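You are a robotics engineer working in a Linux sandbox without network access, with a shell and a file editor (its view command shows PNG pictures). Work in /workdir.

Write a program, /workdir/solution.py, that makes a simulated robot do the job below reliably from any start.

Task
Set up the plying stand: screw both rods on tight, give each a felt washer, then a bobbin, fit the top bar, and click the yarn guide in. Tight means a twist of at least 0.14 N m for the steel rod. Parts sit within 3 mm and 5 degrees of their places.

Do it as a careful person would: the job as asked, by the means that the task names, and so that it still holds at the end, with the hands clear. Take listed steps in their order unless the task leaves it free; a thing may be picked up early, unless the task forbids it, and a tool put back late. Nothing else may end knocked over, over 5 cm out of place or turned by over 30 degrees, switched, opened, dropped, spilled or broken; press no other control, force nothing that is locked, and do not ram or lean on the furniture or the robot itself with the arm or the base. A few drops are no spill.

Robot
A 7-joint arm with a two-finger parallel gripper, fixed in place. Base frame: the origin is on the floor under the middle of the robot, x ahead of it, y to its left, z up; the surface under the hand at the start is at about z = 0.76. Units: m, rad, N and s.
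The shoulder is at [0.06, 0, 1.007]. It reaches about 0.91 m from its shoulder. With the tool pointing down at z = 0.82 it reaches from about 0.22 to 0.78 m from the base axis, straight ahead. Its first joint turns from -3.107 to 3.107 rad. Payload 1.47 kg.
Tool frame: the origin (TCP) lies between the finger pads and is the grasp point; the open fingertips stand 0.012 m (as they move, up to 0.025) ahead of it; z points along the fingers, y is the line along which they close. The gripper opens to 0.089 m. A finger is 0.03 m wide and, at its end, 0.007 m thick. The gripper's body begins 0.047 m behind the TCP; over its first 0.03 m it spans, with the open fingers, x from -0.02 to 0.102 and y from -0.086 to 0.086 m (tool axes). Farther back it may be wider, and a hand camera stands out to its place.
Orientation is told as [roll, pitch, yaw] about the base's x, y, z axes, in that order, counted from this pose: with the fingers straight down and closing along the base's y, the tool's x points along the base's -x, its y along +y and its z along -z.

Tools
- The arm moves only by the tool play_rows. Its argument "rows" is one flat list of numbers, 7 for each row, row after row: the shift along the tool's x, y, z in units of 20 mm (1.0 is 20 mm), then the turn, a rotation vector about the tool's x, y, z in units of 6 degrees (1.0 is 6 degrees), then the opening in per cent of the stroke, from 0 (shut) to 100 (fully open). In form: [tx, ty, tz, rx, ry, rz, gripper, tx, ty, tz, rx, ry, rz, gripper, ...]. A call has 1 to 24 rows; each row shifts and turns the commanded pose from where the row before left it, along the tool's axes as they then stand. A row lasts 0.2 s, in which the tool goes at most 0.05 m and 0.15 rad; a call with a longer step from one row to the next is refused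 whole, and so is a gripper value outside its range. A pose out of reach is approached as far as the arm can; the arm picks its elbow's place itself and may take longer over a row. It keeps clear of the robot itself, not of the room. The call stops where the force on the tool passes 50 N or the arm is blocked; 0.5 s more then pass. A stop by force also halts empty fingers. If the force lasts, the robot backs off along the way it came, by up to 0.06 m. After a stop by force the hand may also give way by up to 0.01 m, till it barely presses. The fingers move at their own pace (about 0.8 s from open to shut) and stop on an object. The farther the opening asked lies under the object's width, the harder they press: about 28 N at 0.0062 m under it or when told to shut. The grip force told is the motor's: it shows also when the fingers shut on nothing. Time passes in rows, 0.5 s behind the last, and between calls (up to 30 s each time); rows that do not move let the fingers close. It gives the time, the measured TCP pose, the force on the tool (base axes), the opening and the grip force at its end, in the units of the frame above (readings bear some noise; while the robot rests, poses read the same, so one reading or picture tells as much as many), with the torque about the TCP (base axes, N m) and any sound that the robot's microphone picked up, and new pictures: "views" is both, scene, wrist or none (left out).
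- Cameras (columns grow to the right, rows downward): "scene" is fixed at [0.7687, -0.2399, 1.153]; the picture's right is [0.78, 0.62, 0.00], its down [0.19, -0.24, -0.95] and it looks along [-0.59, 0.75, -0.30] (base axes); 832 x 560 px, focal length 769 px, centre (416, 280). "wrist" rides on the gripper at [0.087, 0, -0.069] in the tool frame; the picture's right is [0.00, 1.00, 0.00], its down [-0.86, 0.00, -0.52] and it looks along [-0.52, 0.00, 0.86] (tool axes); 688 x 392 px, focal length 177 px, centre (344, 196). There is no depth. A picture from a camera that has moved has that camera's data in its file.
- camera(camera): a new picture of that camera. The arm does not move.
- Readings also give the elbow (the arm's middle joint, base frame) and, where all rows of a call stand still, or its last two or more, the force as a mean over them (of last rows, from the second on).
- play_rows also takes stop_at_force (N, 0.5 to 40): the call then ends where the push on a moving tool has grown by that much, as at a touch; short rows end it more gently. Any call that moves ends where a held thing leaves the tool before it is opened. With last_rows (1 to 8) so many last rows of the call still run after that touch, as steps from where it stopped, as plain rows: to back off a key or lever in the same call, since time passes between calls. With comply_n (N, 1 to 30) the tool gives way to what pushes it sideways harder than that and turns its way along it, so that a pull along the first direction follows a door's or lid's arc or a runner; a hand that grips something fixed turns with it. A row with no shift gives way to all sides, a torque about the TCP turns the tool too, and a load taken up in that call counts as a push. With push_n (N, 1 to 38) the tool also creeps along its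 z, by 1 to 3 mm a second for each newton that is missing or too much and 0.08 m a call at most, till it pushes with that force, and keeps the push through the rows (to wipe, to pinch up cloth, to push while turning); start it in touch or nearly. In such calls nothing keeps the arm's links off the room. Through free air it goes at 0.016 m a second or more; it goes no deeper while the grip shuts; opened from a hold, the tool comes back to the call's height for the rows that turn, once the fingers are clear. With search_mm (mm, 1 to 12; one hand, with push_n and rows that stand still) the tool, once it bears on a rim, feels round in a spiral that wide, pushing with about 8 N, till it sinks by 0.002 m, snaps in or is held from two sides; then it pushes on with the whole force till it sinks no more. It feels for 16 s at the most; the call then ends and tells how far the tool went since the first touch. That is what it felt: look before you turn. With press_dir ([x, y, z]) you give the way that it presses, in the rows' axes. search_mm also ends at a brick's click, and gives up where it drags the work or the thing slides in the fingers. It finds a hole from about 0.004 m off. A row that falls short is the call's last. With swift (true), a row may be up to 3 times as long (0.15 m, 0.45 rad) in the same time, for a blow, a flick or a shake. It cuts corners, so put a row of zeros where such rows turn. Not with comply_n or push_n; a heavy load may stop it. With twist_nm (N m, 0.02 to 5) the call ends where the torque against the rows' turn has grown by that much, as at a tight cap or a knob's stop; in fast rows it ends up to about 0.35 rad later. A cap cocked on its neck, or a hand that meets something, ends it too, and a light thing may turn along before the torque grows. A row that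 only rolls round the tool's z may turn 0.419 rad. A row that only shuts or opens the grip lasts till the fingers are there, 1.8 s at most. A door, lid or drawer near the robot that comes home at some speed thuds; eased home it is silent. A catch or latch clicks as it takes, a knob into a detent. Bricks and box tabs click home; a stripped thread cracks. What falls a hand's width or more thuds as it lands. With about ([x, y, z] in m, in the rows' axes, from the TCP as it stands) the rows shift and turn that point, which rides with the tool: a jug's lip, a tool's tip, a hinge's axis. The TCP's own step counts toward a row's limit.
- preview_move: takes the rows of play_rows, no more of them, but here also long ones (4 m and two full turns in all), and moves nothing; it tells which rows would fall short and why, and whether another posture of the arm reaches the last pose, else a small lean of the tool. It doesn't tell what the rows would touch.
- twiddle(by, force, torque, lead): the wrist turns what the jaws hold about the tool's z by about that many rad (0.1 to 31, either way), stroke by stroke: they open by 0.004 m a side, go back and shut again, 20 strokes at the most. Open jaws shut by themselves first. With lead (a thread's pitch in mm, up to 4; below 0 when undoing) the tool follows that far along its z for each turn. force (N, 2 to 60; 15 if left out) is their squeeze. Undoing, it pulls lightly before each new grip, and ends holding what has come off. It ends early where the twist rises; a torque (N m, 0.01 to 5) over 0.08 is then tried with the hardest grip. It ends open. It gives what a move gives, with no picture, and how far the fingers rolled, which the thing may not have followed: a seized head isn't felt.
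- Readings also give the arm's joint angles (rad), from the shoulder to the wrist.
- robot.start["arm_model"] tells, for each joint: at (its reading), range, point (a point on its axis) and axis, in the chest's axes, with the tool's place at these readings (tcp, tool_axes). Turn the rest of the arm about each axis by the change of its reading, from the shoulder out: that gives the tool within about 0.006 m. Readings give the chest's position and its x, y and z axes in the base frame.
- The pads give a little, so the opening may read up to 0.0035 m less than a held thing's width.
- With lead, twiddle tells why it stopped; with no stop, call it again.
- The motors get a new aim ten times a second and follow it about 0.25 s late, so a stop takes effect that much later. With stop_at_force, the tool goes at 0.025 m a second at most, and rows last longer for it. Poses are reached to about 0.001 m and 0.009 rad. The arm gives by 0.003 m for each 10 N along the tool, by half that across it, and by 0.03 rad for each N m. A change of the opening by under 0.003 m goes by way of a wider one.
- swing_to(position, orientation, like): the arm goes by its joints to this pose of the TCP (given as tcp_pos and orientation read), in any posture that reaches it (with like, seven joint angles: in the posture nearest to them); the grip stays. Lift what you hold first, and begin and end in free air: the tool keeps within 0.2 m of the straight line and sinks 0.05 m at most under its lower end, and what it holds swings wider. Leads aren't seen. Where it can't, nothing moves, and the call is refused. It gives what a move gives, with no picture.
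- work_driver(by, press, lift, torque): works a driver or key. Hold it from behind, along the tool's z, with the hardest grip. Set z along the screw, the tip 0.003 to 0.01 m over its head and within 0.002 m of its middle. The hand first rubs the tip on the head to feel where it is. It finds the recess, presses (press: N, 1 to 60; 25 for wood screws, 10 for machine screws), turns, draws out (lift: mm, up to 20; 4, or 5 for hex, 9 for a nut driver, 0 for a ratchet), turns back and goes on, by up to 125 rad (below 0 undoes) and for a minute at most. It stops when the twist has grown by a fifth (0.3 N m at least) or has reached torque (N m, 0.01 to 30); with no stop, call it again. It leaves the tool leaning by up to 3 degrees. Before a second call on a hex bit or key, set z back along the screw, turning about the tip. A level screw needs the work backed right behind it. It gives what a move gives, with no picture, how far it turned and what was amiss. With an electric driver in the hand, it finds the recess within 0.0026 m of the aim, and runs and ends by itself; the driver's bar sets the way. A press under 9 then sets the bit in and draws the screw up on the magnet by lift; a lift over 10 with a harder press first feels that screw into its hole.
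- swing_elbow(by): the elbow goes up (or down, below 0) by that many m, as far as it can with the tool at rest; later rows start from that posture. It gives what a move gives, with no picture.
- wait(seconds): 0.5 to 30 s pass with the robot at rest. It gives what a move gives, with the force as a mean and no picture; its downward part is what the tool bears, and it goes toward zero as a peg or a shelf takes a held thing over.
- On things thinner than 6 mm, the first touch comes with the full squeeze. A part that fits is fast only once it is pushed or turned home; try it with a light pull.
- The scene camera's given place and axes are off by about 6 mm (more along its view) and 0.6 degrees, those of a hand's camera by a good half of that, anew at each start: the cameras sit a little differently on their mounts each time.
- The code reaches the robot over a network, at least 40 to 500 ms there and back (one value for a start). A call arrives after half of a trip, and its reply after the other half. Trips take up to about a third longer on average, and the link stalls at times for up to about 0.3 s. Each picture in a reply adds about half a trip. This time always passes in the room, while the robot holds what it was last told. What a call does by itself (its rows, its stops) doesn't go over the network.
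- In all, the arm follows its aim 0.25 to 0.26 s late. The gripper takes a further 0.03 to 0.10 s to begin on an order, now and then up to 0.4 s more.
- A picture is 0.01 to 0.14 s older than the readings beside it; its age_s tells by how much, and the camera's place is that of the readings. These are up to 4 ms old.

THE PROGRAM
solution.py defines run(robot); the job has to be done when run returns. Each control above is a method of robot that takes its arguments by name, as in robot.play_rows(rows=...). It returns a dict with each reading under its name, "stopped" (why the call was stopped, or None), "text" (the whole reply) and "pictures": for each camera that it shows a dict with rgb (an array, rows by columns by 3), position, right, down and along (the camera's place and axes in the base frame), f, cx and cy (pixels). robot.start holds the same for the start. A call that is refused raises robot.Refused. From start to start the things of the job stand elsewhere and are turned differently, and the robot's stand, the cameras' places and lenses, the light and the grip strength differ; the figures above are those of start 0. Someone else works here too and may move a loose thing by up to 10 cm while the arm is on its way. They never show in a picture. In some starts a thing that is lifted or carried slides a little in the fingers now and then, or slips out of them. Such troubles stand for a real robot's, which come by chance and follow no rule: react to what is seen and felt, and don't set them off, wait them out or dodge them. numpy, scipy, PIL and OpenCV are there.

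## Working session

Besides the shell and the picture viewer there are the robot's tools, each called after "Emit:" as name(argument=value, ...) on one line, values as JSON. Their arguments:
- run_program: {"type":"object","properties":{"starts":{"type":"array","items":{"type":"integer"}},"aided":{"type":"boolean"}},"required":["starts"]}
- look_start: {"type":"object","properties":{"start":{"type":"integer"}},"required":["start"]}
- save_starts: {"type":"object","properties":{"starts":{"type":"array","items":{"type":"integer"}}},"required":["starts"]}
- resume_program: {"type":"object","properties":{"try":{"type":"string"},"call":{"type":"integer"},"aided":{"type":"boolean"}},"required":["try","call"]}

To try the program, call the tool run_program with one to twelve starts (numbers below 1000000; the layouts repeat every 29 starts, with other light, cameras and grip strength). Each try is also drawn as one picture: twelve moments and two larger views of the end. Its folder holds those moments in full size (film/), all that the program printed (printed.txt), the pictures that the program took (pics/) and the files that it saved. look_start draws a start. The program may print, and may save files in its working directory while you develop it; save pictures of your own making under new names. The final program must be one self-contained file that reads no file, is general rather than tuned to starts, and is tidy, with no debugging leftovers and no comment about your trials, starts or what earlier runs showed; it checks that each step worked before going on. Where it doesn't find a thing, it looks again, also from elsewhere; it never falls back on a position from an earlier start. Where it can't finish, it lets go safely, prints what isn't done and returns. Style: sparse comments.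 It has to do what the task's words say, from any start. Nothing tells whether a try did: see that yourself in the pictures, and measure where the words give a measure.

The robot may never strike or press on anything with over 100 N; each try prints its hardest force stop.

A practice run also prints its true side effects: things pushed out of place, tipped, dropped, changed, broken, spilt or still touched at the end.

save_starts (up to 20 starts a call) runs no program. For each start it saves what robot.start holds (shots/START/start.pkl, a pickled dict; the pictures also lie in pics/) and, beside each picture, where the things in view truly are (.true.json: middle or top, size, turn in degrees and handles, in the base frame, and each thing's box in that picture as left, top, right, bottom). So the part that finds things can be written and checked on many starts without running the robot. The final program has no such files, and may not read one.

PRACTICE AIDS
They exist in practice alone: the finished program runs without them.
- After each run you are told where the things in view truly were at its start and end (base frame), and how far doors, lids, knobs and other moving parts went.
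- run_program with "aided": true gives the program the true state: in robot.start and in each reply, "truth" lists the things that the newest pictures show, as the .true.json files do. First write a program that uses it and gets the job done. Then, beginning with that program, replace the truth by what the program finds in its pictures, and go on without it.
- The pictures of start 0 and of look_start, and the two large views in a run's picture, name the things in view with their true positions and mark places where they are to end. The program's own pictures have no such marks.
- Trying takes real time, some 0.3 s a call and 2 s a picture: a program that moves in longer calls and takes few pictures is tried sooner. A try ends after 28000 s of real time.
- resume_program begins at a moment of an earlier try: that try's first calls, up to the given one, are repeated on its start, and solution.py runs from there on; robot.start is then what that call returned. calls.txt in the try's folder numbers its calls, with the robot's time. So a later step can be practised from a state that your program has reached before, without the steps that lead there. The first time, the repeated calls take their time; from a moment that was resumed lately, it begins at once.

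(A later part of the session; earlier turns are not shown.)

```bash
cd /workdir; sed -n 290,520p src/e_job.py; cat dev/hook.py dev/build.sh dev/rl.py dev/fake.py dev/looks.py dev/tr.py
```

```text
    def shaft_arc(self, rod, stud, hold):
        arc = self.arc(self.place_poses(hold, stud, BASE_TOP + 0.005), SHAFT, 0.03, (rod,), 2.5)
        return arc if len(arc) and self.arm.kinematics.room(raised(self.door(arc), 0.07)) > 0.03 else arc[:0]

    def foot_arc(self, rod, stud):
        return self.arc(self.place_poses(FOOT.hold, stud, BASE_TOP), FOOT, FOOT.lift, (rod, self.scene.base), 2.9)

    @staticmethod
    def door(arc):
        """The pose of the arc in which the hand rises most easily."""
        return arc[np.abs(swivel(arc)).argmin()]

    def sweep(self, grip, angle, sink=0.0, **options):
        """Turns the hand clockwise about the vertical through grip; gives the angle it went."""
        arm = self.arm
        start, wrist = arm.pose, arm.reply["joint angles"][6]
        upright = np.abs(start[4:]).max() < 0.02
        share = np.linspace(0, 1, 2 + int(abs(angle) / (0.13 if not upright else 0.4 if arm.opening else 0.26)))
        path = pose_for(arm.at(grip) - np.outer(share, sink * UP), grip, start[3] - angle * share, start[5], start[4])
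        path[:, 4:] *= not upright
        arm.play(path, **options)
        turned = start[3] - arm.pose[3]
        return turned + TURN * np.round((arm.reply["joint angles"][6] - wrist - turned) / TURN)

    def start_thread(self, rod, stud):
        """Sets the held rod on its stud and turns it till a light pull no longer lifts it."""
        arm, scene = self.arm, self.scene
        for attempt in range(4):
            arc = self.shaft_arc(rod, stud, rod.local)
            if len(arc) < 10:
                raise Trouble("no room to turn the rod")
            for _ in range(2):
                self.present(stud, STUD_TOP, arc[0, 3] - yaw_of(scene.base.local))
                if self.lower(stud, STUD_TOP, BASE_TOP, 3) < STUD_TOP + 0.002:
                    break
            down = (arm.axes.T @ -UP).tolist()
            if attempt > 1:
                arm.play(np.array([arm.pose] * 3), push_n=8, search_mm=4, press_dir=down)
            grip = apply(rod.local, SHAFT.height * UP)
            self.turned[rod] = self.sweep(grip, swivel(arc[0]) - swivel(arc[-1]), push_n=3, press_dir=down)
            self.check_hold()
            if self.holds_fast():
                return
        raise Trouble("the rod's thread does not take")

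    def holds_fast(self):
        """Whether a light pull fails to lift the held rod."""
        arm, start = self.arm, self.arm.pose[2]
        for _ in range(8):
            if not arm.shift(0.003 * UP, step=0.001, stop_at_force=7) or arm.reply["ft_force"][2] < -4.5:
                self.check_hold()
                return True
            if arm.pose[2] > start + 0.003:
                break
        return False

    def run_down(self, rod, stud):
        """Spins the rod down by its shaft, stroke by stroke, till it bottoms."""
        arm = self.arm
        options = [(self.shaft_arc(rod, stud, grasp.hold), grasp) for grasp in GRASPS["rod"]]
        arc, grasp = max(options, key=lambda option: len(option[0]) * (1 if option[1].tilt else 2))
        if len(arc) < 10:
            raise Trouble("no room to turn the rod")
        self.grasp, door, angle = grasp, self.door(arc), swivel(arc[0]) - swivel(arc[-1])
        if np.linalg.norm(arm.pose[:3] - door[:3]) > 0.05:
            self.reach_round(rod, grasp, door)
        elif abs(door[5] - arm.pose[5]) > 0.05:
            self.sweep(grasp.point, swivel(arm.pose) - swivel(door))
            arm.play(between([arm.pose, door]))
        while self.turned[rod] < 9 * TURN:
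            self.sweep(grasp.point, swivel(arm.pose) - swivel(arc[0]))
            arm.settle(arc[0])
            self.shut(rod)
            self.turned[rod] += self.sweep(grasp.point, angle, PITCH * angle / TURN, twist_nm=0.06)
            if arm.reply["stopped"] and self.turned[rod] > 5 * TURN:
                self.turned[rod] = np.inf
            arm.grip(grasp.opening)
        self.scene.jog(self.scene.base, 1)
        if arm.kinematics.room(raised(arm.pose, 0.07)) < 0.03:
            self.sweep(grasp.point, swivel(arm.pose) - swivel(door))

    def tighten(self, rod, stud):
        """Twists the rod tight by its foot, where the fingers have leverage."""
        arm, scene = self.arm, self.scene
        arc = self.foot_arc(rod, stud)
        if len(arc) < 3:
            raise Trouble("no room to reach the rod's foot")
        arc = arc[max(0, (len(arc) - 10) // 2):][:10]
        self.grasp, best, firm = FOOT, 0, 0
        self.reach_round(rod, FOOT, arc[0])
        start, point = arm.pose, arm.at(FOOT.point)
        for _ in range(10):
            self.shut(rod)
            for _ in arc[1:]:
                self.sweep(FOOT.point, rad(5))
                twists = [arm.twist(point)]
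                while np.mean(twists) > 0.9 * TIGHT and len(twists) < 5:
                    arm.rest()
                    twists.append(arm.twist(point))
                best, firm = max(best, np.mean(twists)), firm + (np.mean(twists) > 1.15 * TIGHT)
                if best > 1.3 * TIGHT or firm == 2:
                    break
            arm.grip(FOOT.opening)
            scene.jog(scene.base, 1)
            if best > 1.3 * TIGHT or firm == 2:
                return
            self.sweep(FOOT.point, wrap(arm.pose[3] - start[3]))
            arm.settle(start)
        if best < TIGHT:
            self.turned[rod] = 5 * TURN
            raise Trouble("the rod does not get tight")

    def fit_rod(self, rod, stud):
        if rod.holder is not self.scene.base:
            if rod.holder is not HAND:
                self.pick(rod, lambda grasp: min(1, len(self.shaft_arc(rod, stud, grasp.hold)) / 24))
            self.start_thread(rod, stud)
            self.release(stud, BASE_TOP)
        if self.turned[rod] < 9 * TURN:
            self.run_down(rod, stud)
        self.tighten(rod, stud)

    def fit(self, part, options, seat, entry, end):
        """Takes the part and inserts it in the best of the poses that options gives; gives its turn."""
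        if part.holder is not HAND:
            self.pick(part, lambda grasp: options(grasp, grasp.hold)[1].max())
        poses, merits = options(self.grasp, part.local)
        upright = axes_of(poses[merits.argmax()]) @ part.local[:3, :3]
        heading, roll, _ = Rotation.from_matrix(upright).as_euler("ZXY")
        turn = heading - yaw_of(self.scene.base.local)
        self.insert(seat, entry, end if abs(roll) < 0.06 else entry - 0.007, turn, roll)
        return turn

    def check_seat(self, part):
        """Looks at the part just let go; gives how far it stands over its seat."""
        scene, seat = self.scene, part.local
        scene.loosen(part, (0, 0, 3), (1.5, 1.5, 0))
        scene.look()
        if not scene.sees(part):
            part.holder = part.local = None
            raise Trouble(f"the {part.kind} is not in its place")
        proud = part.local[2, 3] - seat[2, 3]
        scene.seat(part, scene.base, seat[:3, 3], yaw_of(seat))
        return proud

    def fit_round(self, part, stud, seated, end):
        """Threads a washer or a bobbin onto a rod; end is its height where the fingers let go."""
        rods = [rod for rod in self.scene.of_kind("rod") if np.linalg.norm(rod.local[:2, 3] - stud) < 0.01]

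        def options(grasp, hold):
            poses = self.place_poses(hold, stud, end)
            return poses, self.merit(poses, grasp, ROD_TOP + 0.02 - end, (part, *rods))

        self.fit(part, options, stud, ROD_TOP, end)
        self.release(stud, seated)
        return self.check_seat(part)

    def fit_washer(self, washer, stud):
        self.fit_round(washer, stud, FOOT_TOP, ROD_TOP - 0.06)

    def fit_bobbin(self, bobbin, stud):
        if self.fit_round(bobbin, stud, FOOT_TOP + 0.006, FOOT_TOP + 0.004) > 0.003:
            raise Trouble("the bobbin does not sit down")

    def fit_bar(self, bar):
        middle = np.mean(STUDS, axis=0)

        def options(grasp, hold):
            rolls = rad([0, -3, 3, -6, 6, -9, 9])
            poses = self.place_poses(hold, middle, ROD_SHOULDER, rad([[0], [180]]), rolls)
            return poses, self.merit(poses, grasp, 0.04, (bar,)) * 0.1 ** np.tile(np.abs(rolls) / 0.15, 2)

        self.fit(bar, options, middle, ROD_TOP, ROD_SHOULDER - 0.002)
        self.release(middle, ROD_SHOULDER)
        if self.check_seat(bar) > 0.0025:
            raise Trouble("the bar does not sit down")

    def fit_guide(self, guide):
        arm, seated = self.arm, BASE_TOP - 0.014

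        def options(grasp, hold):
            poses = self.place_poses(hold, SOCKET, seated, rad([-90, 90]))
            return poses, np.tanh(3 * self.merit(poses, grasp, 0.07, (guide,)))

        arm.sounds = ""
        self.fit(guide, options, SOCKET, BASE_TOP, seated - 0.002)
        if "snap" not in arm.sounds:
            arm.shift(-0.005 * UP, step=0.001, stop_at_force=12)
        if "snap" not in arm.sounds:
            raise Trouble("the guide does not click")
        self.release(SOCKET, seated)

    def steps(self):
        """What is to be done, in order: a name, the step, its part and its seat."""
        scene = self.scene
        rods, washers, bobbins = (scene.of_kind(kind) for kind in ("rod", "washer", "bobbin"))
        studs = sorted(STUDS, key=lambda stud: len(self.foot_arc(None, stud)))
        rods.sort(key=lambda rod: np.linalg.norm(scene.frame(rod)[:2, 3] - SHOULDER))
        return [*[("a rod", self.fit_rod, *pair) for pair in zip(rods, studs)],
                *[("a felt washer", self.fit_washer, *pair) for pair in zip(washers, studs)],
                *[("a bobbin", self.fit_bobbin, *pair) for pair in zip(bobbins, studs)],
                ("the top bar", self.fit_bar, *scene.of_kind("bar")),
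                ("the yarn guide", self.fit_guide, *scene.of_kind("guide"))]


def run(robot):
    job = Job(robot)
    troubles = (Trouble, robot.Refused)
    left = [("the whole stand",)]
    try:
        job.survey(job.scene.parts[:5])
        left, failures = job.steps(), 0
        while left:
            name, step, part, *seat = left[0]
            try:
                step(part, *seat)
                left, failures = left[1:], 0
            except troubles as trouble:
                print(f"Trouble with {name}: {trouble}.")
                failures += 1
                if failures > 3:
                    break
                job.recover(part)
    except troubles as trouble:
        print(f"Giving up: {trouble}.")
    for ending in (job.let_go, job.withdraw):
        try:
            ending()
        except troubles as trouble:
            print(f"Trouble in leaving the work: {trouble}.")
    print("Not done: " + ", ".join(name for name, *_ in left) if left else "The plying stand is set up.")


import pickle as _pickle, traceback as _tb, sys as _sys, time as _time
_NAMES = dict(base='plying stand base', rod='steel rod', washer='felt washer', bobbin='plying bobbin', bar='top bar', guide='yarn guide', board='parts board')
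class _Spy:
    def __init__(s, robot):
        s.r, s.log, s.start, s.Refused, s.job, s.n, s.truth = robot, [], robot.start, robot.Refused, None, 0, None
        s.lines = open('trace.txt', 'w'); s.note('start', {}, robot.start)
    def dump(s):
        sc = s.job.scene; ix = lambda h: h if h is None or h is HAND else sc.parts.index(h)
        return sc.mount, sc.spread.astype('f4'), [(ix(q.holder), q.local) for q in sc.parts]
    def note(s, name, kw, d):
        stack = [f.name for f in _tb.extract_stack()[:-2] if f.name not in ('run', '_run', '<module>', 'call', 'play', 'wrapped', 'look2', 'snap') and 'solution' in f.filename]
        e = {k: v for k, v in d.items() if k != 'pictures'}; e.update(call=name, n=s.n, stack=stack, kw={k: v for k, v in kw.items() if k != 'rows'})
        if s.job: e['pose'] = s.job.arm.pose; e['gap'] = s.job.arm.gap; e['opening'] = s.job.arm.opening
        for cam, p in (d.get('pictures') or {}).items():
            p = dict(p); p['png'] = cv2.imencode('.png', p.pop('rgb'))[1]; e['picture' if cam == 'wrist' and name == 'camera' else cam] = p
            if s.job: e['state'] = s.dump()
            s.truth = d.get('truth')
        s.log.append(e)
        if 'tcp_pos' in d:
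            known = ('time', 'tcp_pos', 'orientation', 'ft_', 'finger_gap', 'gripper_force', 'joint', 'elbow', 'chest', 'mean f')
            extra = [l[:70] for l in d['text'].split('\n') if l and not l.startswith(known)]
            print(s.n, '>'.join(stack[-3:]), 't%.0f' % d['time'], d['tcp_pos'], d['orientation'], 'F', d['ft_force'], d['ft_torque'][2], 'gap', d['finger_gap'], 'q', d['joint angles'][2], d['joint angles'][3], d['joint angles'][6], *extra, file=s.lines, flush=True)
        else: print(s.n, '>'.join(stack[-3:]), name, file=s.lines, flush=True)
        s.n += 1
    def __getattr__(s, name):
        def call(**kw):
            try: d = getattr(s.r, name)(**kw)
            except s.r.Refused as e:
                print(s.n, 'REFUSED', name, e, file=s.lines, flush=True); s.n += 1; raise
            s.note(name, kw, d); return d
        return call
_run, _init, _print, _look = run, Job.__init__, print, Scene.look
def _one_thread():
    import ctypes
    cv2.setNumThreads(1)
        lib = ctypes.CDLL(path)
        for n in ('scipy_openblas_set_num_threads64_', 'scipy_openblas_set_num_threads', 'openblas_set_num_threads64_', 'openblas_set_num_threads'):
            if hasattr(lib, n): getattr(lib, n)(1)
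def run(robot):
    _one_thread(); t0, c0 = _time.time(), _time.process_time()
    spy = _Spy(robot)
    def init(self, r): _init(self, r); spy.job = self
    def say(*a, **k):
        if 'file' in k: return _print(*a, **k)
        _print('   ##', *a, file=spy.lines, flush=True)
        if not str(a[0]).startswith('  '): _print(*a)
    def look2(sc):
        before = sc.held.local if sc.held else None
        try: _look(sc)
        finally:
            spy.log[-1]['after'] = spy.dump(); out = []
            for p in sc.placed():
                c = apply(sc.frame(p), (0, 0, dict(base=.019, board=.015).get(p.kind, p.height/2)))
                if p is sc.held or p is sc.base and np.linalg.norm(c-sc.arm.pose[:3]) < .25 or np.linalg.norm((c-sc.arm.pose[:3])[:2]) < .03:
                    ts = [t for t in spy.truth or [] if t['name'] == _NAMES[p.kind]]
                    out += [p.kind+'H'*(p is sc.held), '%.2f' % sc.trial([sc.view], [p])[0]]
                    if ts: out.append(str((1000*min((c-t['centre'] for t in ts), key=np.linalg.norm)).round(1)))
                    if p is sc.held: out.append('moved %s' % (1000*(p.local-before)[:3, 3]).round(1))
            say('  ', *out)
    Job.__init__ = init; Scene.look = look2; globals()['print'] = say
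    try: _run(spy)
    except Exception: say(_tb.format_exc()[-900:])
    finally: say('  wall %.0f cpu %.0f' % (_time.time()-t0, _time.process_time()-c0)); _pickle.dump(spy.log, open('log.pkl', 'wb'))
#!/bin/sh
cd /workdir
case "$1" in
 spy) cat src/[a-e]*.py dev/hook.py > solution.py;;
 final) cat src/[a-e]*.py > solution.py;;
esac
python3 -m py_compile solution.py
"""Re-runs single looks from their logged state."""
import sys; sys.path[:0]=['/workdir/dev']
from data import *; from lib import module; import time,types
m=module(sorted(f[9:] for f in glob.glob('/workdir/src/[a-e]*.py')))
NAMES=dict(base='plying stand base', rod='steel rod', washer='felt washer', bobbin='plying bobbin', bar='top bar', guide='yarn guide', board='parts board')
def tool(d):
    T=np.eye(4); T[:3,:3]=m.axes_of(d['pose']); T[:3,3]=d['pose'][:3]; return T
def scene(d,key='state'):
    arm=types.SimpleNamespace(tool=tool(d),gap=d['gap'],pose=d['pose']); rob=types.SimpleNamespace(camera=lambda camera:dict(pictures=dict(wrist=d['picture'])))
    sc=m.Scene(rob,arm); mount,sp,pl=d[key]
    sc.restore((mount,sp.astype(float),[(m.HAND if h=='hand' else None if h is None else sc.parts[h],l) for h,l in pl])); return sc
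def err(sc,p,d):
    c=m.apply(sc.frame(p),(0,0,dict(base=.019,board=.015).get(p.kind,p.height/2))); ts=tget(d.get('truth',[]),NAMES[p.kind])
    return (1000*min((c-t['centre'] for t in ts),key=np.linalg.norm)).round(1) if ts else None
def overlay(v,tr,parts,P,half,k):
    u=v.project(np.array(P)); u=np.round(u); im=cv2.getRectSubPix(v.image.clip(0,255).astype(np.uint8),(2*half+1,2*half+1),(float(u[0]),float(u[1])))
    im=cv2.resize(im[:,:,::-1],None,fx=k,fy=k,interpolation=cv2.INTER_CUBIC)
    for mk in tr.marks(v,parts):
        for q in mk[2]: cv2.circle(im,tuple(np.round((q-u+half+.5)*k-.5).astype(int).tolist()),1,(0,255,0),-1)
    return im
"""Kinematic stand-in for the robot: checks the planning offline (no physics, no pictures)."""
import sys,pickle,numpy as np,os,time,glob
sys.path[:0]=['/workdir/dev']
from truth import things
from lib import module
from scipy.spatial.transform import Rotation as Rot
m=module(sorted(f[9:] for f in glob.glob('/workdir/src/[a-e]*.py')))
NAMES=dict(base='plying stand base',bobbin='plying bobbin', bar='top bar', board='parts board')
def account(sc,views,around,parts):
    T=sc.robot.T
    for p in parts:
        if p.local is None and p.kind in NAMES:
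            t=[t for t in T if t['name']==NAMES[p.kind]][sc.of_kind(p.kind).index(p)]; sc.stand(p,*t['centre'][:2],np.radians(t['yaw']))
    return []
m.Scene.account=account; m.Scene.snap=m.Scene.look=lambda s:None; m.Scene.sees=lambda s,p:True; m.Scene.feel=lambda *a:None
class Fake:
    class Refused(Exception): pass
    def __init__(s,n):
        s.start=pickle.load(open(f'/workdir/shots/{n}/start.pkl','rb')); s.T=[t for t in things(n) if 'yaw' in t]
        if not any(t['name']=='parts board' for t in s.T):
            w=[t for t in s.T if t['name']=='felt washer']; s.T.append(dict(w[0],name='parts board',centre=list(np.mean([t['centre'] for t in w],0)),foot_top_z=[.76,.79]))
        s.p=np.array(s.start['tcp_pos']); s.R=np.diag([-1.,1,-1]); s.gap=.089; s.K=m.Kinematics(s.start); s.time=0
    def reply(s,stopped=None,**k):
        pose=np.r_[s.p,Rot.from_matrix(s.R@m.FLIP).as_euler('ZXY')]; q,ok=s.K.solve(pose[None])
        return dict(tcp_pos=s.p.copy(),orientation=Rot.from_matrix(s.R@np.diag([-1.,1,-1])).as_euler('xyz'),finger_gap=s.gap,stopped=stopped,text='',ft_torque=[0,0,.25],ft_force=[0,0,0],**{'joint angles':list(q[0])},**k)
    def play_rows(s,rows,**k):
        import traceback; st=[f.name for f in traceback.extract_stack()]; P=[]
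        for r in np.reshape(rows,(-1,7)):
            assert np.linalg.norm(r[:3])<=2.5 and (np.linalg.norm(r[3:6])*np.radians(6)<=.15 or np.hypot(r[3],r[4])<1e-6),(r,st)
            s.p=s.p+s.R@r[:3]*.02; s.R=s.R@Rot.from_rotvec(r[3:6]*np.radians(6)).as_matrix(); P.append(np.r_[s.p,Rot.from_matrix(s.R@m.FLIP).as_euler('ZXY')]); s.time+=.2
        s.time+=.8; room=s.K.room(np.array(P)).min()
        if room<0: m.print('short %.2f %s'%(room,st[-6:-2]))
        if r[6]>0: s.gap=r[6]*.00089
        elif s.gap>0 and 'grip' in st: s.gap=s.job.grasp.width
        stop=k.get('stop_at_force')==7 or 'twist_nm' in k
        if k.get('stop_at_force')==7: s.p[2]-=.005
        if 'stop_at_force' in k and 'start_thread' in st and 'lower' in st: s.p[2]+=.008
        return s.reply('x' if stop else None,heard='snap')
    def swing_to(s,position,orientation,like):
        assert isinstance(like,list)
        s.p=np.array(position); s.R=Rot.from_euler('xyz',orientation).as_matrix()@np.diag([-1.,1,-1]); s.time+=1; return s.reply()
    def wait(s,seconds): s.time+=1; return s.reply()
_init=m.Job.__init__
def init(self,r): _init(self,r); r.job=self
m.Job.__init__=init
if __name__=='__main__':
  for n in map(int,sys.argv[1:]):
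    t0=time.time(); f=Fake(n); out=[]
    ct=m.Handling.choose_grasp
    def choose(self,part,*a):
        g=ct(self,part,*a); out.append('%s%d%s'%(part.kind[:3],round(np.degrees(g.tilt)),'s'*(g.depth==.011))); return g
    m.Handling.choose_grasp=choose; m.print=lambda *a: out.append(a[0].replace('The plying stand is set up.','OK').replace('Trouble with ','!'))
    m.run(f); m.Handling.choose_grasp=ct
    print(n,'side %.0f'%np.degrees(f.job.side),' '.join(out)[:300],'sim %.0f cpu %.0f'%(f.time,time.time()-t0),flush=True)
import sys,re
for run in sys.argv[1].split(','):
    last=''
    for l in open(f'/workdir/runs/{run}/trace.txt'):
        if l.startswith('   ##'):
            t=re.sub(r'\s+',' ',l[5:]).replace('[ ','[').replace('0.','.').replace(' ]',']')
            if len(sys.argv)<3 or re.search(sys.argv[2],last+t): print(last,t)
        elif l[0].isdigit(): last=' '.join(l.split()[:1]+l.split()[1].split('>')[-2:-1])
import sys,re
run,a,b=sys.argv[1],int(sys.argv[2]),int(sys.argv[3]); on=False
for l in open(f'/workdir/runs/{run}/trace.txt'):
    w=l.split()
    if w and w[0].isdigit(): on=a<=int(w[0])<=b
    if on and (len(sys.argv)<5 or re.search(sys.argv[4],l)):
        l=re.sub(r'stopped in row (\d+): the (force|torque|held)[^;]*(;.*)?',r'STOP\1\2',l.rstrip()); l=re.sub(r' q \S+ (\S+) (\S+)',r' q\1,\2',l); l=l.replace(', ',',').replace('0.','.'); l=re.sub(r'^(\d+) \w+>',r'\1 ',l)
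        print(l[:210])
```

```bash
cd /workdir; ls runs | tail -12; ls runs/015* | head -40; cat dev/data.py dev/lib.py dev/tight.py; cat summ.txt | head -5
```

```text
013_start25
013_start27
013_start8
014_start0
014_start11
014_start27
015_start11
015_start2
015_start21
015_start22
015_start26
015_start6
runs/015_start11:
calls.txt
film
film.png
log.pkl
pics
printed.txt
solution.py
trace.txt

runs/015_start2:
calls.txt
film
film.png
log.pkl
pics
printed.txt
solution.py
trace.txt

runs/015_start21:
calls.txt
film
film.png
log.pkl
pics
printed.txt
solution.py
trace.txt

runs/015_start22:
calls.txt
film
film.png
log.pkl
pics
printed.txt
solution.py
trace.txt

import pickle,numpy as np,cv2,glob
def load(run):
    L=pickle.load(open(f'/workdir/runs/{run}/log.pkl','rb')); out=[]
    for d in L:
        if 'picture' in d:
            d['picture']['rgb']=cv2.imdecode(d['picture']['png'],1); out.append(d)
    return L,out
def proj(p,P):
    Q=np.asarray(P)-p['position']; z=Q@p['along']; return np.stack([p['cx']+p['f']*(Q@p['right'])/z,p['cy']+p['f']*(Q@p['down'])/z],-1)
def crop(p,P,half,k):
    u,v=proj(p,P); im=cv2.getRectSubPix(p['rgb'],(2*half[0],2*half[1]),(float(u),float(v)))
    return cv2.resize(im[:,:,::-1],None,fx=k,fy=k,interpolation=cv2.INTER_CUBIC)
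def grid(ims,cols):
    ims=list(ims)
    while len(ims)%cols: ims.append(ims[0]*0)
    return np.vstack([np.hstack(ims[i:i+cols]) for i in range(0,len(ims),cols)])
def tget(T,n): return [t for t in T if t['name']==n]
import sys,importlib.util,glob
def module(files,name='devsol'):
    src=''.join(open('/workdir/'+f).read() for f in files); import os
    path=f'/tmp/{name}_{os.getpid()}.py'; open(path,'w').write(src); sp=importlib.util.spec_from_file_location(name,path); m=importlib.util.module_from_spec(sp); sys.modules[name]=m; sp.loader.exec_module(m); return m
import sys,pickle,numpy as np
for run in sys.argv[1:]:
    L=pickle.load(open(f'/workdir/runs/{run}/log.pkl','rb')); out=''; prev=None; rest=[]; n=0
    for d in L:
        if 'tighten' not in d['stack'] or 'tcp_pos' not in d: continue
        rods=[t for t in d['truth'] if t['name']=='steel rod' and abs(t['centre'][2]-.867)<.002]
        if not rods: continue
        t=min(rods,key=lambda t:np.linalg.norm(np.subtract(t['centre'],d['tcp_pos'])[:2])); b=[t for t in d['truth'] if t['name']=='plying stand base'][0]
        tw=d['ft_torque'][2]+np.cross(np.subtract(d['tcp_pos'],t['centre'])*[1,1,0],d['ft_force'])[2]
        if 'rest' in d['stack']: rest.append(tw); continue
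        if rest: out+=' %d@%d'%(round(100*np.mean(rest)),prev); rest=[]
        if 'grip' in d['stack'] and d['finger_gap']<.03:
            n+=1
            if n>5: break
            out+='\n    g%.0fN y%d b%d:'%(d['gripper_force'],t['yaw'],b['yaw'])
        if 'sweep' in d['stack'] and d['finger_gap']<.03: rest=[tw]; prev=t['yaw']
    print(run,out)
== 0 [0.1748, 0.3803, 1.0253] [0.0, 0.0, 0.0] cam [ 0.7687 -0.2399  1.153 ] 769.3 177.2 [-0.0, -0.0, 1.0071]
    felt washer [0.522, 0.374, 0.789] [0.038, 0.038, 0.006] -62.0 sw 
    felt washer [0.554, 0.313, 0.789] [0.038, 0.038, 0.006] -62.0 sw 
    parts board [0.538, 0.343, 0.775] [0.11, 0.17, 0.031] -62.0 sw 
    plying bobbin [0.373, 0.239, 0.81] [0.058, 0.058, 0.1] -178.0 sw 
```

View /workdir/start0/pics/000_scene.png

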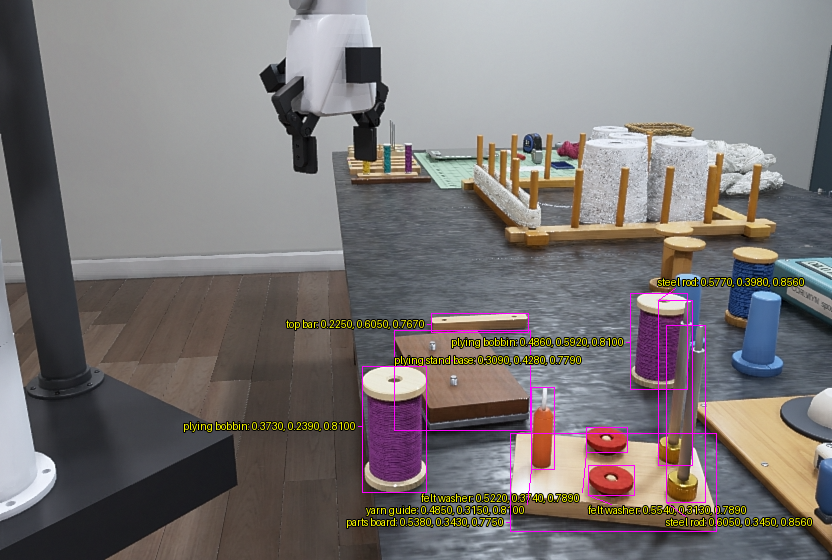

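```bash
cd /workdir; for r in 11 21 26 2 22 6; do echo == $r; cat runs/015_start$r/printed.txt; done; grep -n "left the tool\|thud" runs/01[345]_*/trace.txt | cut -c1-260; python3 dev/tight.py 015_start22 015_start2 015_start6 015_start11 015_start21
```

```text
== 11
Trouble with the top bar: the arm was stopped on its way.
Trouble with the top bar: the hand did not get to its place.
Trouble with the top bar: the hand did not get to its place.
Trouble with the top bar: the hand did not get to its place.
Not done: the top bar, the yarn guide
== 21
Trouble with a bobbin: the arm was stopped on its way.
Giving up: it found no way there; nothing moved.
Not done: a bobbin, a bobbin, the top bar, the yarn guide
== 26
Trouble with a rod: the rod slipped out of the fingers.
Giving up: it found no way there; nothing moved.
Not done: a rod, a rod, a felt washer, a felt washer, a bobbin, a bobbin, the top bar, the yarn guide
== 2
Trouble with a bobbin: the bobbin slipped out of the fingers.
Trouble with the yarn guide: the guide does not click.
The plying stand is set up.
== 22
The plying stand is set up.
== 6
The plying stand is set up.
runs/013_start0/trace.txt:189:185 fit_round>release>grip t367 [0.3373, 0.384, 0.9045] [0.004, -0.003, 1.995] F [-0.5, -0.6, -0.5] 0.01 gap 0.0521 q 0.456 2.128 2.126 heard: thud
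runs/013_start14/trace.txt:206:202 fit_round>release>grip t336 [0.449, 0.3483, 0.9047] [0.004, -0.002, -2.414] F [0.2, -0.1, -0.6] 0.01 gap 0.0515 q 0.431 1.929 0.098 heard: thud
runs/014_start27/trace.txt:254:237 fit_round>release>grip t509 [0.4961, 0.5568, 0.9197] [-0.017, 0.257, -2.243] F [-1.0, -0.1, -0.2] 0.01 gap 0.0515 q 0.302 1.285 0.117 heard: thud
runs/015_start21/trace.txt:404:374 insert>present>travel t659 [0.4043, 0.4081, 1.0831] [0.002, 0.487, -0.696] F [0.3, -1.1, 0.0] -0.01 gap 0.0 q 0.689 1.475 -1.71 heard: thud stopped in row 5: the held thing left the tool; the commanded pose is 
runs/015_start6/trace.txt:280:252 fit_round>release>grip t487 [0.4584, 0.5318, 0.9048] [0.005, 0.012, 0.053] F [0.0, -0.3, 0.3] -0.01 gap 0.0525 q 0.449 1.117 -2.119 heard: thud
015_start22 
    g28N y137 b-137: 8@134 12@131 15@127 18@123 21@119
    g28N y172 b-137: 15@167 19@162
015_start2 
    g28N y9 b-32: 10@5 14@0 18@-4 18@-7
    g28N y38 b-32: -1@33 7@29 5@27 7@23 12@20 14@16 17@12 14@10 11@6
    g28N y6 b-32: 12@6 7@6 11@6 18@6
015_start6 
    g28N y150 b131: 7@146 11@142 11@141 12@139 14@139 18@135 23@131
    g28N y115 b131: 7@113 12@110 16@106 23@102
015_start11 
    g28N y79 b-44: 5@76 10@76 11@71 16@68 15@65 12@62 6@62 12@62 13@62
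    g28N y62 b-44: 18@60 15@58 13@58 7@59 6@59 16@58
    g28N y67 b-44: 2@62 16@57 16@53 17@50
015_start21 
    g26N y56 b-123: 8@51 11@47 14@42 17@41 12@40 6@40 7@40 13@40 4@38
    g26N y39 b-123: 10@38 -4@39 12@38 18@38
    g26N y76 b-123: 13@72 11@71 4@71 11@69 14@66 11@64 10@63 12@63 5@63
    g26N y63 b-123: 13@62 16@61 14@61 6@61 8@61 14@61 16@60 11@60 9@60
    g26N y60 b-123: 12@60 12@59 12@58 9@58 3@58 12@58 15@58 11@56 8@56
```

View /workdir/runs/015_start21/film.png

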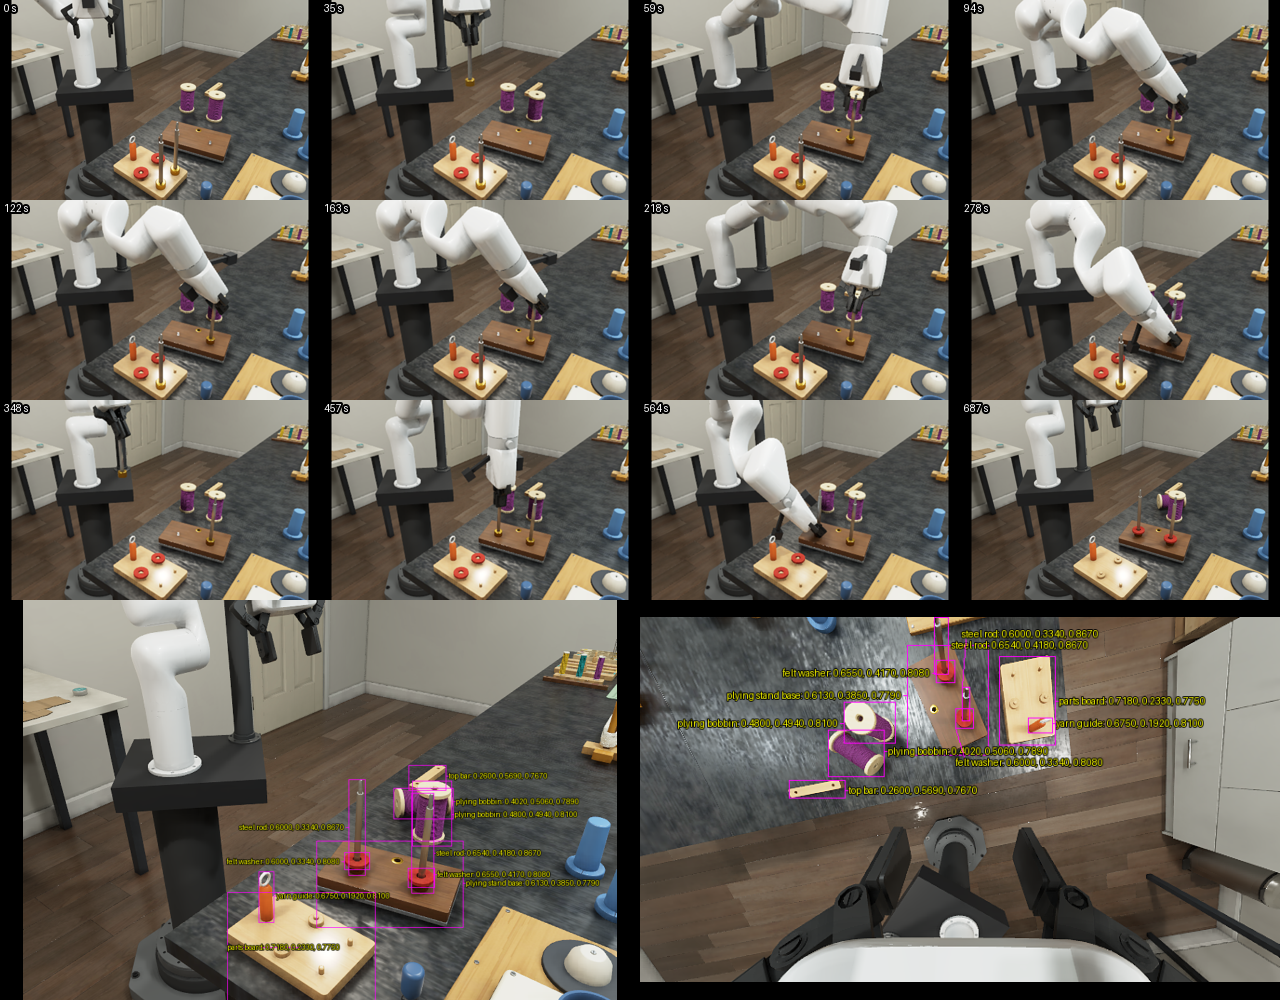

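```bash
cd /workdir; grep -n "fit_guide\|snap\|pop" runs/015_start2/trace.txt | head -3 | cut -c1-80; n=$(grep -m1 -n "heard: snap" runs/015_start2/trace.txt | cut -d: -f2 | cut -d' ' -f1); echo $n; python3 dev/tr.py 015_start2 $((n-6)) $((n+40)) | cut -c1-190; echo; grep -h "out of reach" runs/015_start11/trace.txt | cut -c1-300
```

```text
427:374 fit_guide>shift t632 [0.3177, 0.4027, 0.8614] [0.002, 0.18, -2.129] F [0
433:378 lower>descend>shift t637 [0.3175, 0.4029, 0.8618] [0.002, 0.18, -2.128] 
434:379 lower>descend>shift t638 [0.3177, 0.4019, 0.8613] [0.0, 0.183, -2.129] F
378
372 settle>swing t629 [.3179,.4026,.8791] [.002,.18,-2.129] F [.4,-.4,-.6] .02 gap .0188 q2.325,-.002
373 descend>shift t631 [.318,.4021,.8627] [.0,.18,-2.129] F [-.8,-.1,3.2] -.04 gap .0188 q2.344,.0
374 shift t632 [.3177,.4027,.8614] [.002,.18,-2.129] F [.3,-.4,-.1] .03 gap .0188 q2.342,.009 STOP5force
   ## Trouble with the yarn guide: the guide does not click.
375 present>shift t634 [.3168,.4024,.8835] [.002,.18,-2.129] F [-.3,-.1,-.8] -.01 gap .0188 q2.323,-.002
376 present>look camera
   ##    base .79 [ .4 -.4 -. ] guideH .00 [ 1.2  .4 -1.6] moved [-. -. -.]
377 settle>swing t636 [.3178,.4021,.8795] [.002,.18,-2.129] F [.0,-.6,.3] -.04 gap .0188 q2.327,-.003
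378 descend>shift t637 [.3175,.4029,.8618] [.002,.18,-2.128] F [1.6,2.2,-1.0] .02 gap .0188 q2.344,.007 heard: snap STOP4force
379 descend>shift t638 [.3177,.4019,.8613] [.0,.183,-2.129] F [-.4,.8,.9] -.02 gap .0188 q2.347,.003 heard: pop
380 release>grip t639 [.3178,.4014,.86] [.0,.183,-2.129] F [-.2,-.2,-.8] .03 gap .031 q2.349,.002 heard: snap
381 travel t641 [.3149,.4016,1.0061] [.0,.183,-2.129] F [.2,-.9,-.1] .01 gap .031 q2.131,-.033
382 travel t642 [.3701,.3554,1.1032] [.0,.351,-2.281] F [.5,-.1,1.3] -.02 gap .031 q2.073,-.044
383 settle>swing t643 [.3669,.3558,1.1] [.002,.351,-2.281] F [.3,.1,-.3] -.02 gap .031 q2.087,-.037
   ## The plying stand is set up.
   ##   wall 687 cpu 49

385 insert>present>travel t772 [0.5591, 0.4847, 0.9986] [-0.056, 0.169, 2.363] F [0.0, 0.3, -0.5] 0.01 gap 0.0219 q 0.077 0.408 1.6 out of reach, approached as far as the arm can: row 12 (row 12: the ar
```

```bash
cd /workdir; python3 dev/tr.py 015_start21 366 380 | cut -c1-200; python3 dev/tr.py 015_start26 8 24 | cut -c1-200;  for r in 015_start22 015_start6 014_start0 014_start27; do n=$(grep -m1 "heard: snap" runs/$r/trace.txt | cut -d' ' -f1); python3 dev/tr.py $r $((n-1)) $((n+3)) | cut -c1-190; echo; done
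```

```text
366 reach_round>look camera
   ##    bobbin .89 [-.   .4 -.3]
367 settle>swing t649 [.4022,.4128,.9106] [.0,.485,-.696] F [-.6,.1,.0] .0 gap .0759 q1.833,-1.841
368 descend>shift t652 [.4034,.4123,.8627] [.0,.485,-.696] F [-.4,.1,-.3] -.02 gap .0759 q1.878,-1.866
369 reach_round>look camera
   ##    base .00 [ .3  .  -. ] bobbin .78 [-.2  .5 -.3]
370 reach_round>shift t653 [.4023,.4124,.8631] [.0,.485,-.696] F [-.4,-.9,.5] -.01 gap .0759 q1.881,-1.866
371 shut>grip t655 [.4025,.4124,.8632] [.0,.485,-.696] F [-.5,.2,.5] -.01 gap .0573 q1.881,-1.864
372 pick>shift t656 [.403,.4136,.8927] [.0,.485,-.696] F [-.3,-.9,-.6] -.02 gap .0573 q1.85,-1.848
373 pick>look camera
   ##    base .00 [ .3  .1 -. ] bobbinH .80 [ .5  .4 -1.1] moved [-.5 -.   .1]
374 present>travel t659 [.4043,.4081,1.0831] [.002,.487,-.696] F [.3,-1.1,.0] -.01 gap .0 q1.475,-1.71 heard: thud STOP5held
   ## Trouble with a bobbin: the arm was stopped on its way.
375 grip t661 [.4043,.4082,1.083] [.002,.487,-.696] F [-.1,.5,-.6] -.02 gap .0752 q1.475,-1.71
376 survey>swing t663 [.5292,.1742,1.0996] [.002,.351,-1.566] F [-.2,.0,1.2] .01 gap .0752 q1.716,-1.438
377 survey camera
378 survey>swing t667 [.4575,.2504,1.1002] [.002,.354,-2.578] F [.7,.1,.0] .0 gap .0752 q2.091,-.009
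379 survey camera
380 survey>swing t670 [.4181,.3492,1.1001] [.0,.347,2.696] F [-.2,-.2,.5] -.01 gap .0752 q1.716,1.431
8 settle>swing t27 [.5482,.3356,.9864] [.004,.208,-.892] F [-.3,-.8,-1.3] -.01 gap .0298 q1.408,-1.822
9 reach_round>look camera
   ##    rod .89 [-.2  .5 -. ]
10 settle>swing t29 [.5483,.3355,.9866] [.004,.208,-.892] F [.0,-.1,.1] .01 gap .0298 q1.408,-1.822
11 descend>shift t33 [.5485,.3353,.9079] [.002,.208,-.892] F [-.3,.4,.1] .0 gap .0298 q1.562,-1.864
12 reach_round>look camera
   ##    base .60 [-.4  1.2  . ] rod .71 [-.3  .4  . ]
13 shut>grip t36 [.5486,.3353,.9083] [.004,.208,-.892] F [-.2,-.6,.0] .04 gap .0103 q1.562,-1.864
14 pick>shift t37 [.5488,.3348,.9396] [.005,.208,-.89] F [-.4,-.4,-.3] .0 gap .006 q1.513,-1.847
   ## Trouble with a rod: the rod slipped out of the fingers.
15 grip t39 [.5487,.3343,.9385] [.003,.208,-.892] F [-.1,.3,-.2] .0 gap .03 q1.515,-1.847
16 survey>travel t40 [.546,.3325,1.0065] [.003,.208,-.892] F [-.9,-.2,-.6] .02 gap .03 q1.379,-1.805
17 survey>travel t42 [.484,.2709,1.1002] [-.005,.347,-1.351] F [-.5,.6,-.9] .0 gap .03 q1.693,-1.436
18 settle>swing t43 [.482,.2696,1.1003] [-.005,.347,-1.349] F [-1.4,-1.0,.0] .0 gap .03 q1.703,-1.438
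19 survey camera
20 survey>swing t46 [.395,.3298,1.0994] [.001,.349,-2.367] F [-.4,-.1,.3] .0 gap .03 q2.087,-.014
21 survey camera
22 survey>swing t49 [.3352,.4171,1.1002] [.002,.345,2.906] F [.8,.4,.2] .05 gap .03 q1.71,1.436
23 survey camera
24 survey>swing t53 [.1805,.506,1.0997] [.0,.351,-1.805] F [-.1,.3,-.2] .02 gap .03 q1.925,-.01
340 settle>swing t591 [.3877,.457,.8795] [.007,-.351,-.827] F [.7,.0,1.3] .01 gap .0191 q1.681,-1.459
341 descend>shift t592 [.3866,.458,.8624] [.007,-.351,-.826] F [.5,1.7,-2.0] -.01 gap .0191 q1.695,-1.459 heard: snap STOP4force
342 descend>shift t593 [.3866,.458,.8624] [.007,-.349,-.825] F [.8,1.9,1.3] .01 gap .0191 q1.696,-1.459
343 release>grip t594 [.3865,.4568,.8614] [.007,-.349,-.825] F [-.4,-.3,.4] .04 gap .0313 q1.702,-1.459
344 travel t596 [.3878,.4579,1.0098] [.009,-.347,-.826] F [1.1,-.2,-.1] .03 gap .0313 q1.443,-1.491

346 settle>swing t639 [.5321,.5283,.8889] [.009,.091,-2.428] F [-.5,-.6,-.4] .03 gap .0197 q.97,.197
347 descend>shift t640 [.5319,.5277,.8717] [.007,.091,-2.428] F [.4,.9,1.9] .01 gap .0197 q1.009,.199 heard: snap
348 release>grip t642 [.5316,.5268,.8697] [.007,.091,-2.428] F [1.3,-.4,.3] .0 gap .0313 q1.023,.201
349 travel t645 [.4744,.4626,1.0049] [.0,.002,-2.426] F [-.4,.0,.3] -.02 gap .0313 q1.206,.178
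350 travel t647 [.3832,.3392,1.103] [.005,.342,-2.337] F [.2,.9,-1.1] .01 gap .0313 q2.073,-.04

308 settle>swing t593 [.3301,.4539,.8789] [.017,-.183,-2.269] F [.5,.2,-.6] -.02 gap .0191 q1.714,.248
309 descend>shift t595 [.3301,.4532,.8625] [.016,-.183,-2.269] F [.1,-1.5,-.7] .0 gap .0191 q1.735,.251 heard: snap STOP4force
310 descend>shift t596 [.33,.4533,.8625] [.016,-.183,-2.271] F [.1,-4.0,1.4] .07 gap .0191 q1.735,.251
311 release>grip t598 [.3301,.4534,.8626] [.015,-.182,-2.269] F [.2,.6,-.4] .0 gap .0311 q1.737,.251
312 travel t599 [.3298,.4542,1.0056] [.015,-.182,-2.269] F [.4,-.2,-.8] .02 gap .0311 q1.463,.229

349 settle>swing t691 [.4716,.4877,.879] [.004,-.181,2.005] F [-.2,-.2,-.4] .02 gap .0193 q1.478,1.855
350 descend>shift t693 [.4707,.4882,.8622] [.004,-.18,2.005] F [1.1,.2,-1.2] -.01 gap .0193 q1.501,1.85 heard: snap STOP4force
351 descend>shift t694 [.4708,.4883,.8622] [.005,-.18,2.005] F [-.1,-.9,2.4] -.02 gap .0193 q1.497,1.85
352 release>grip t695 [.4707,.4885,.8591] [.009,-.184,2.005] F [-.9,-.1,.1] -.02 gap .0312 q1.496,1.847
353 travel t697 [.4708,.4873,1.0078] [.009,-.184,2.005] F [1.0,-.4,.0] .01 gap .0312 q1.215,1.909
```

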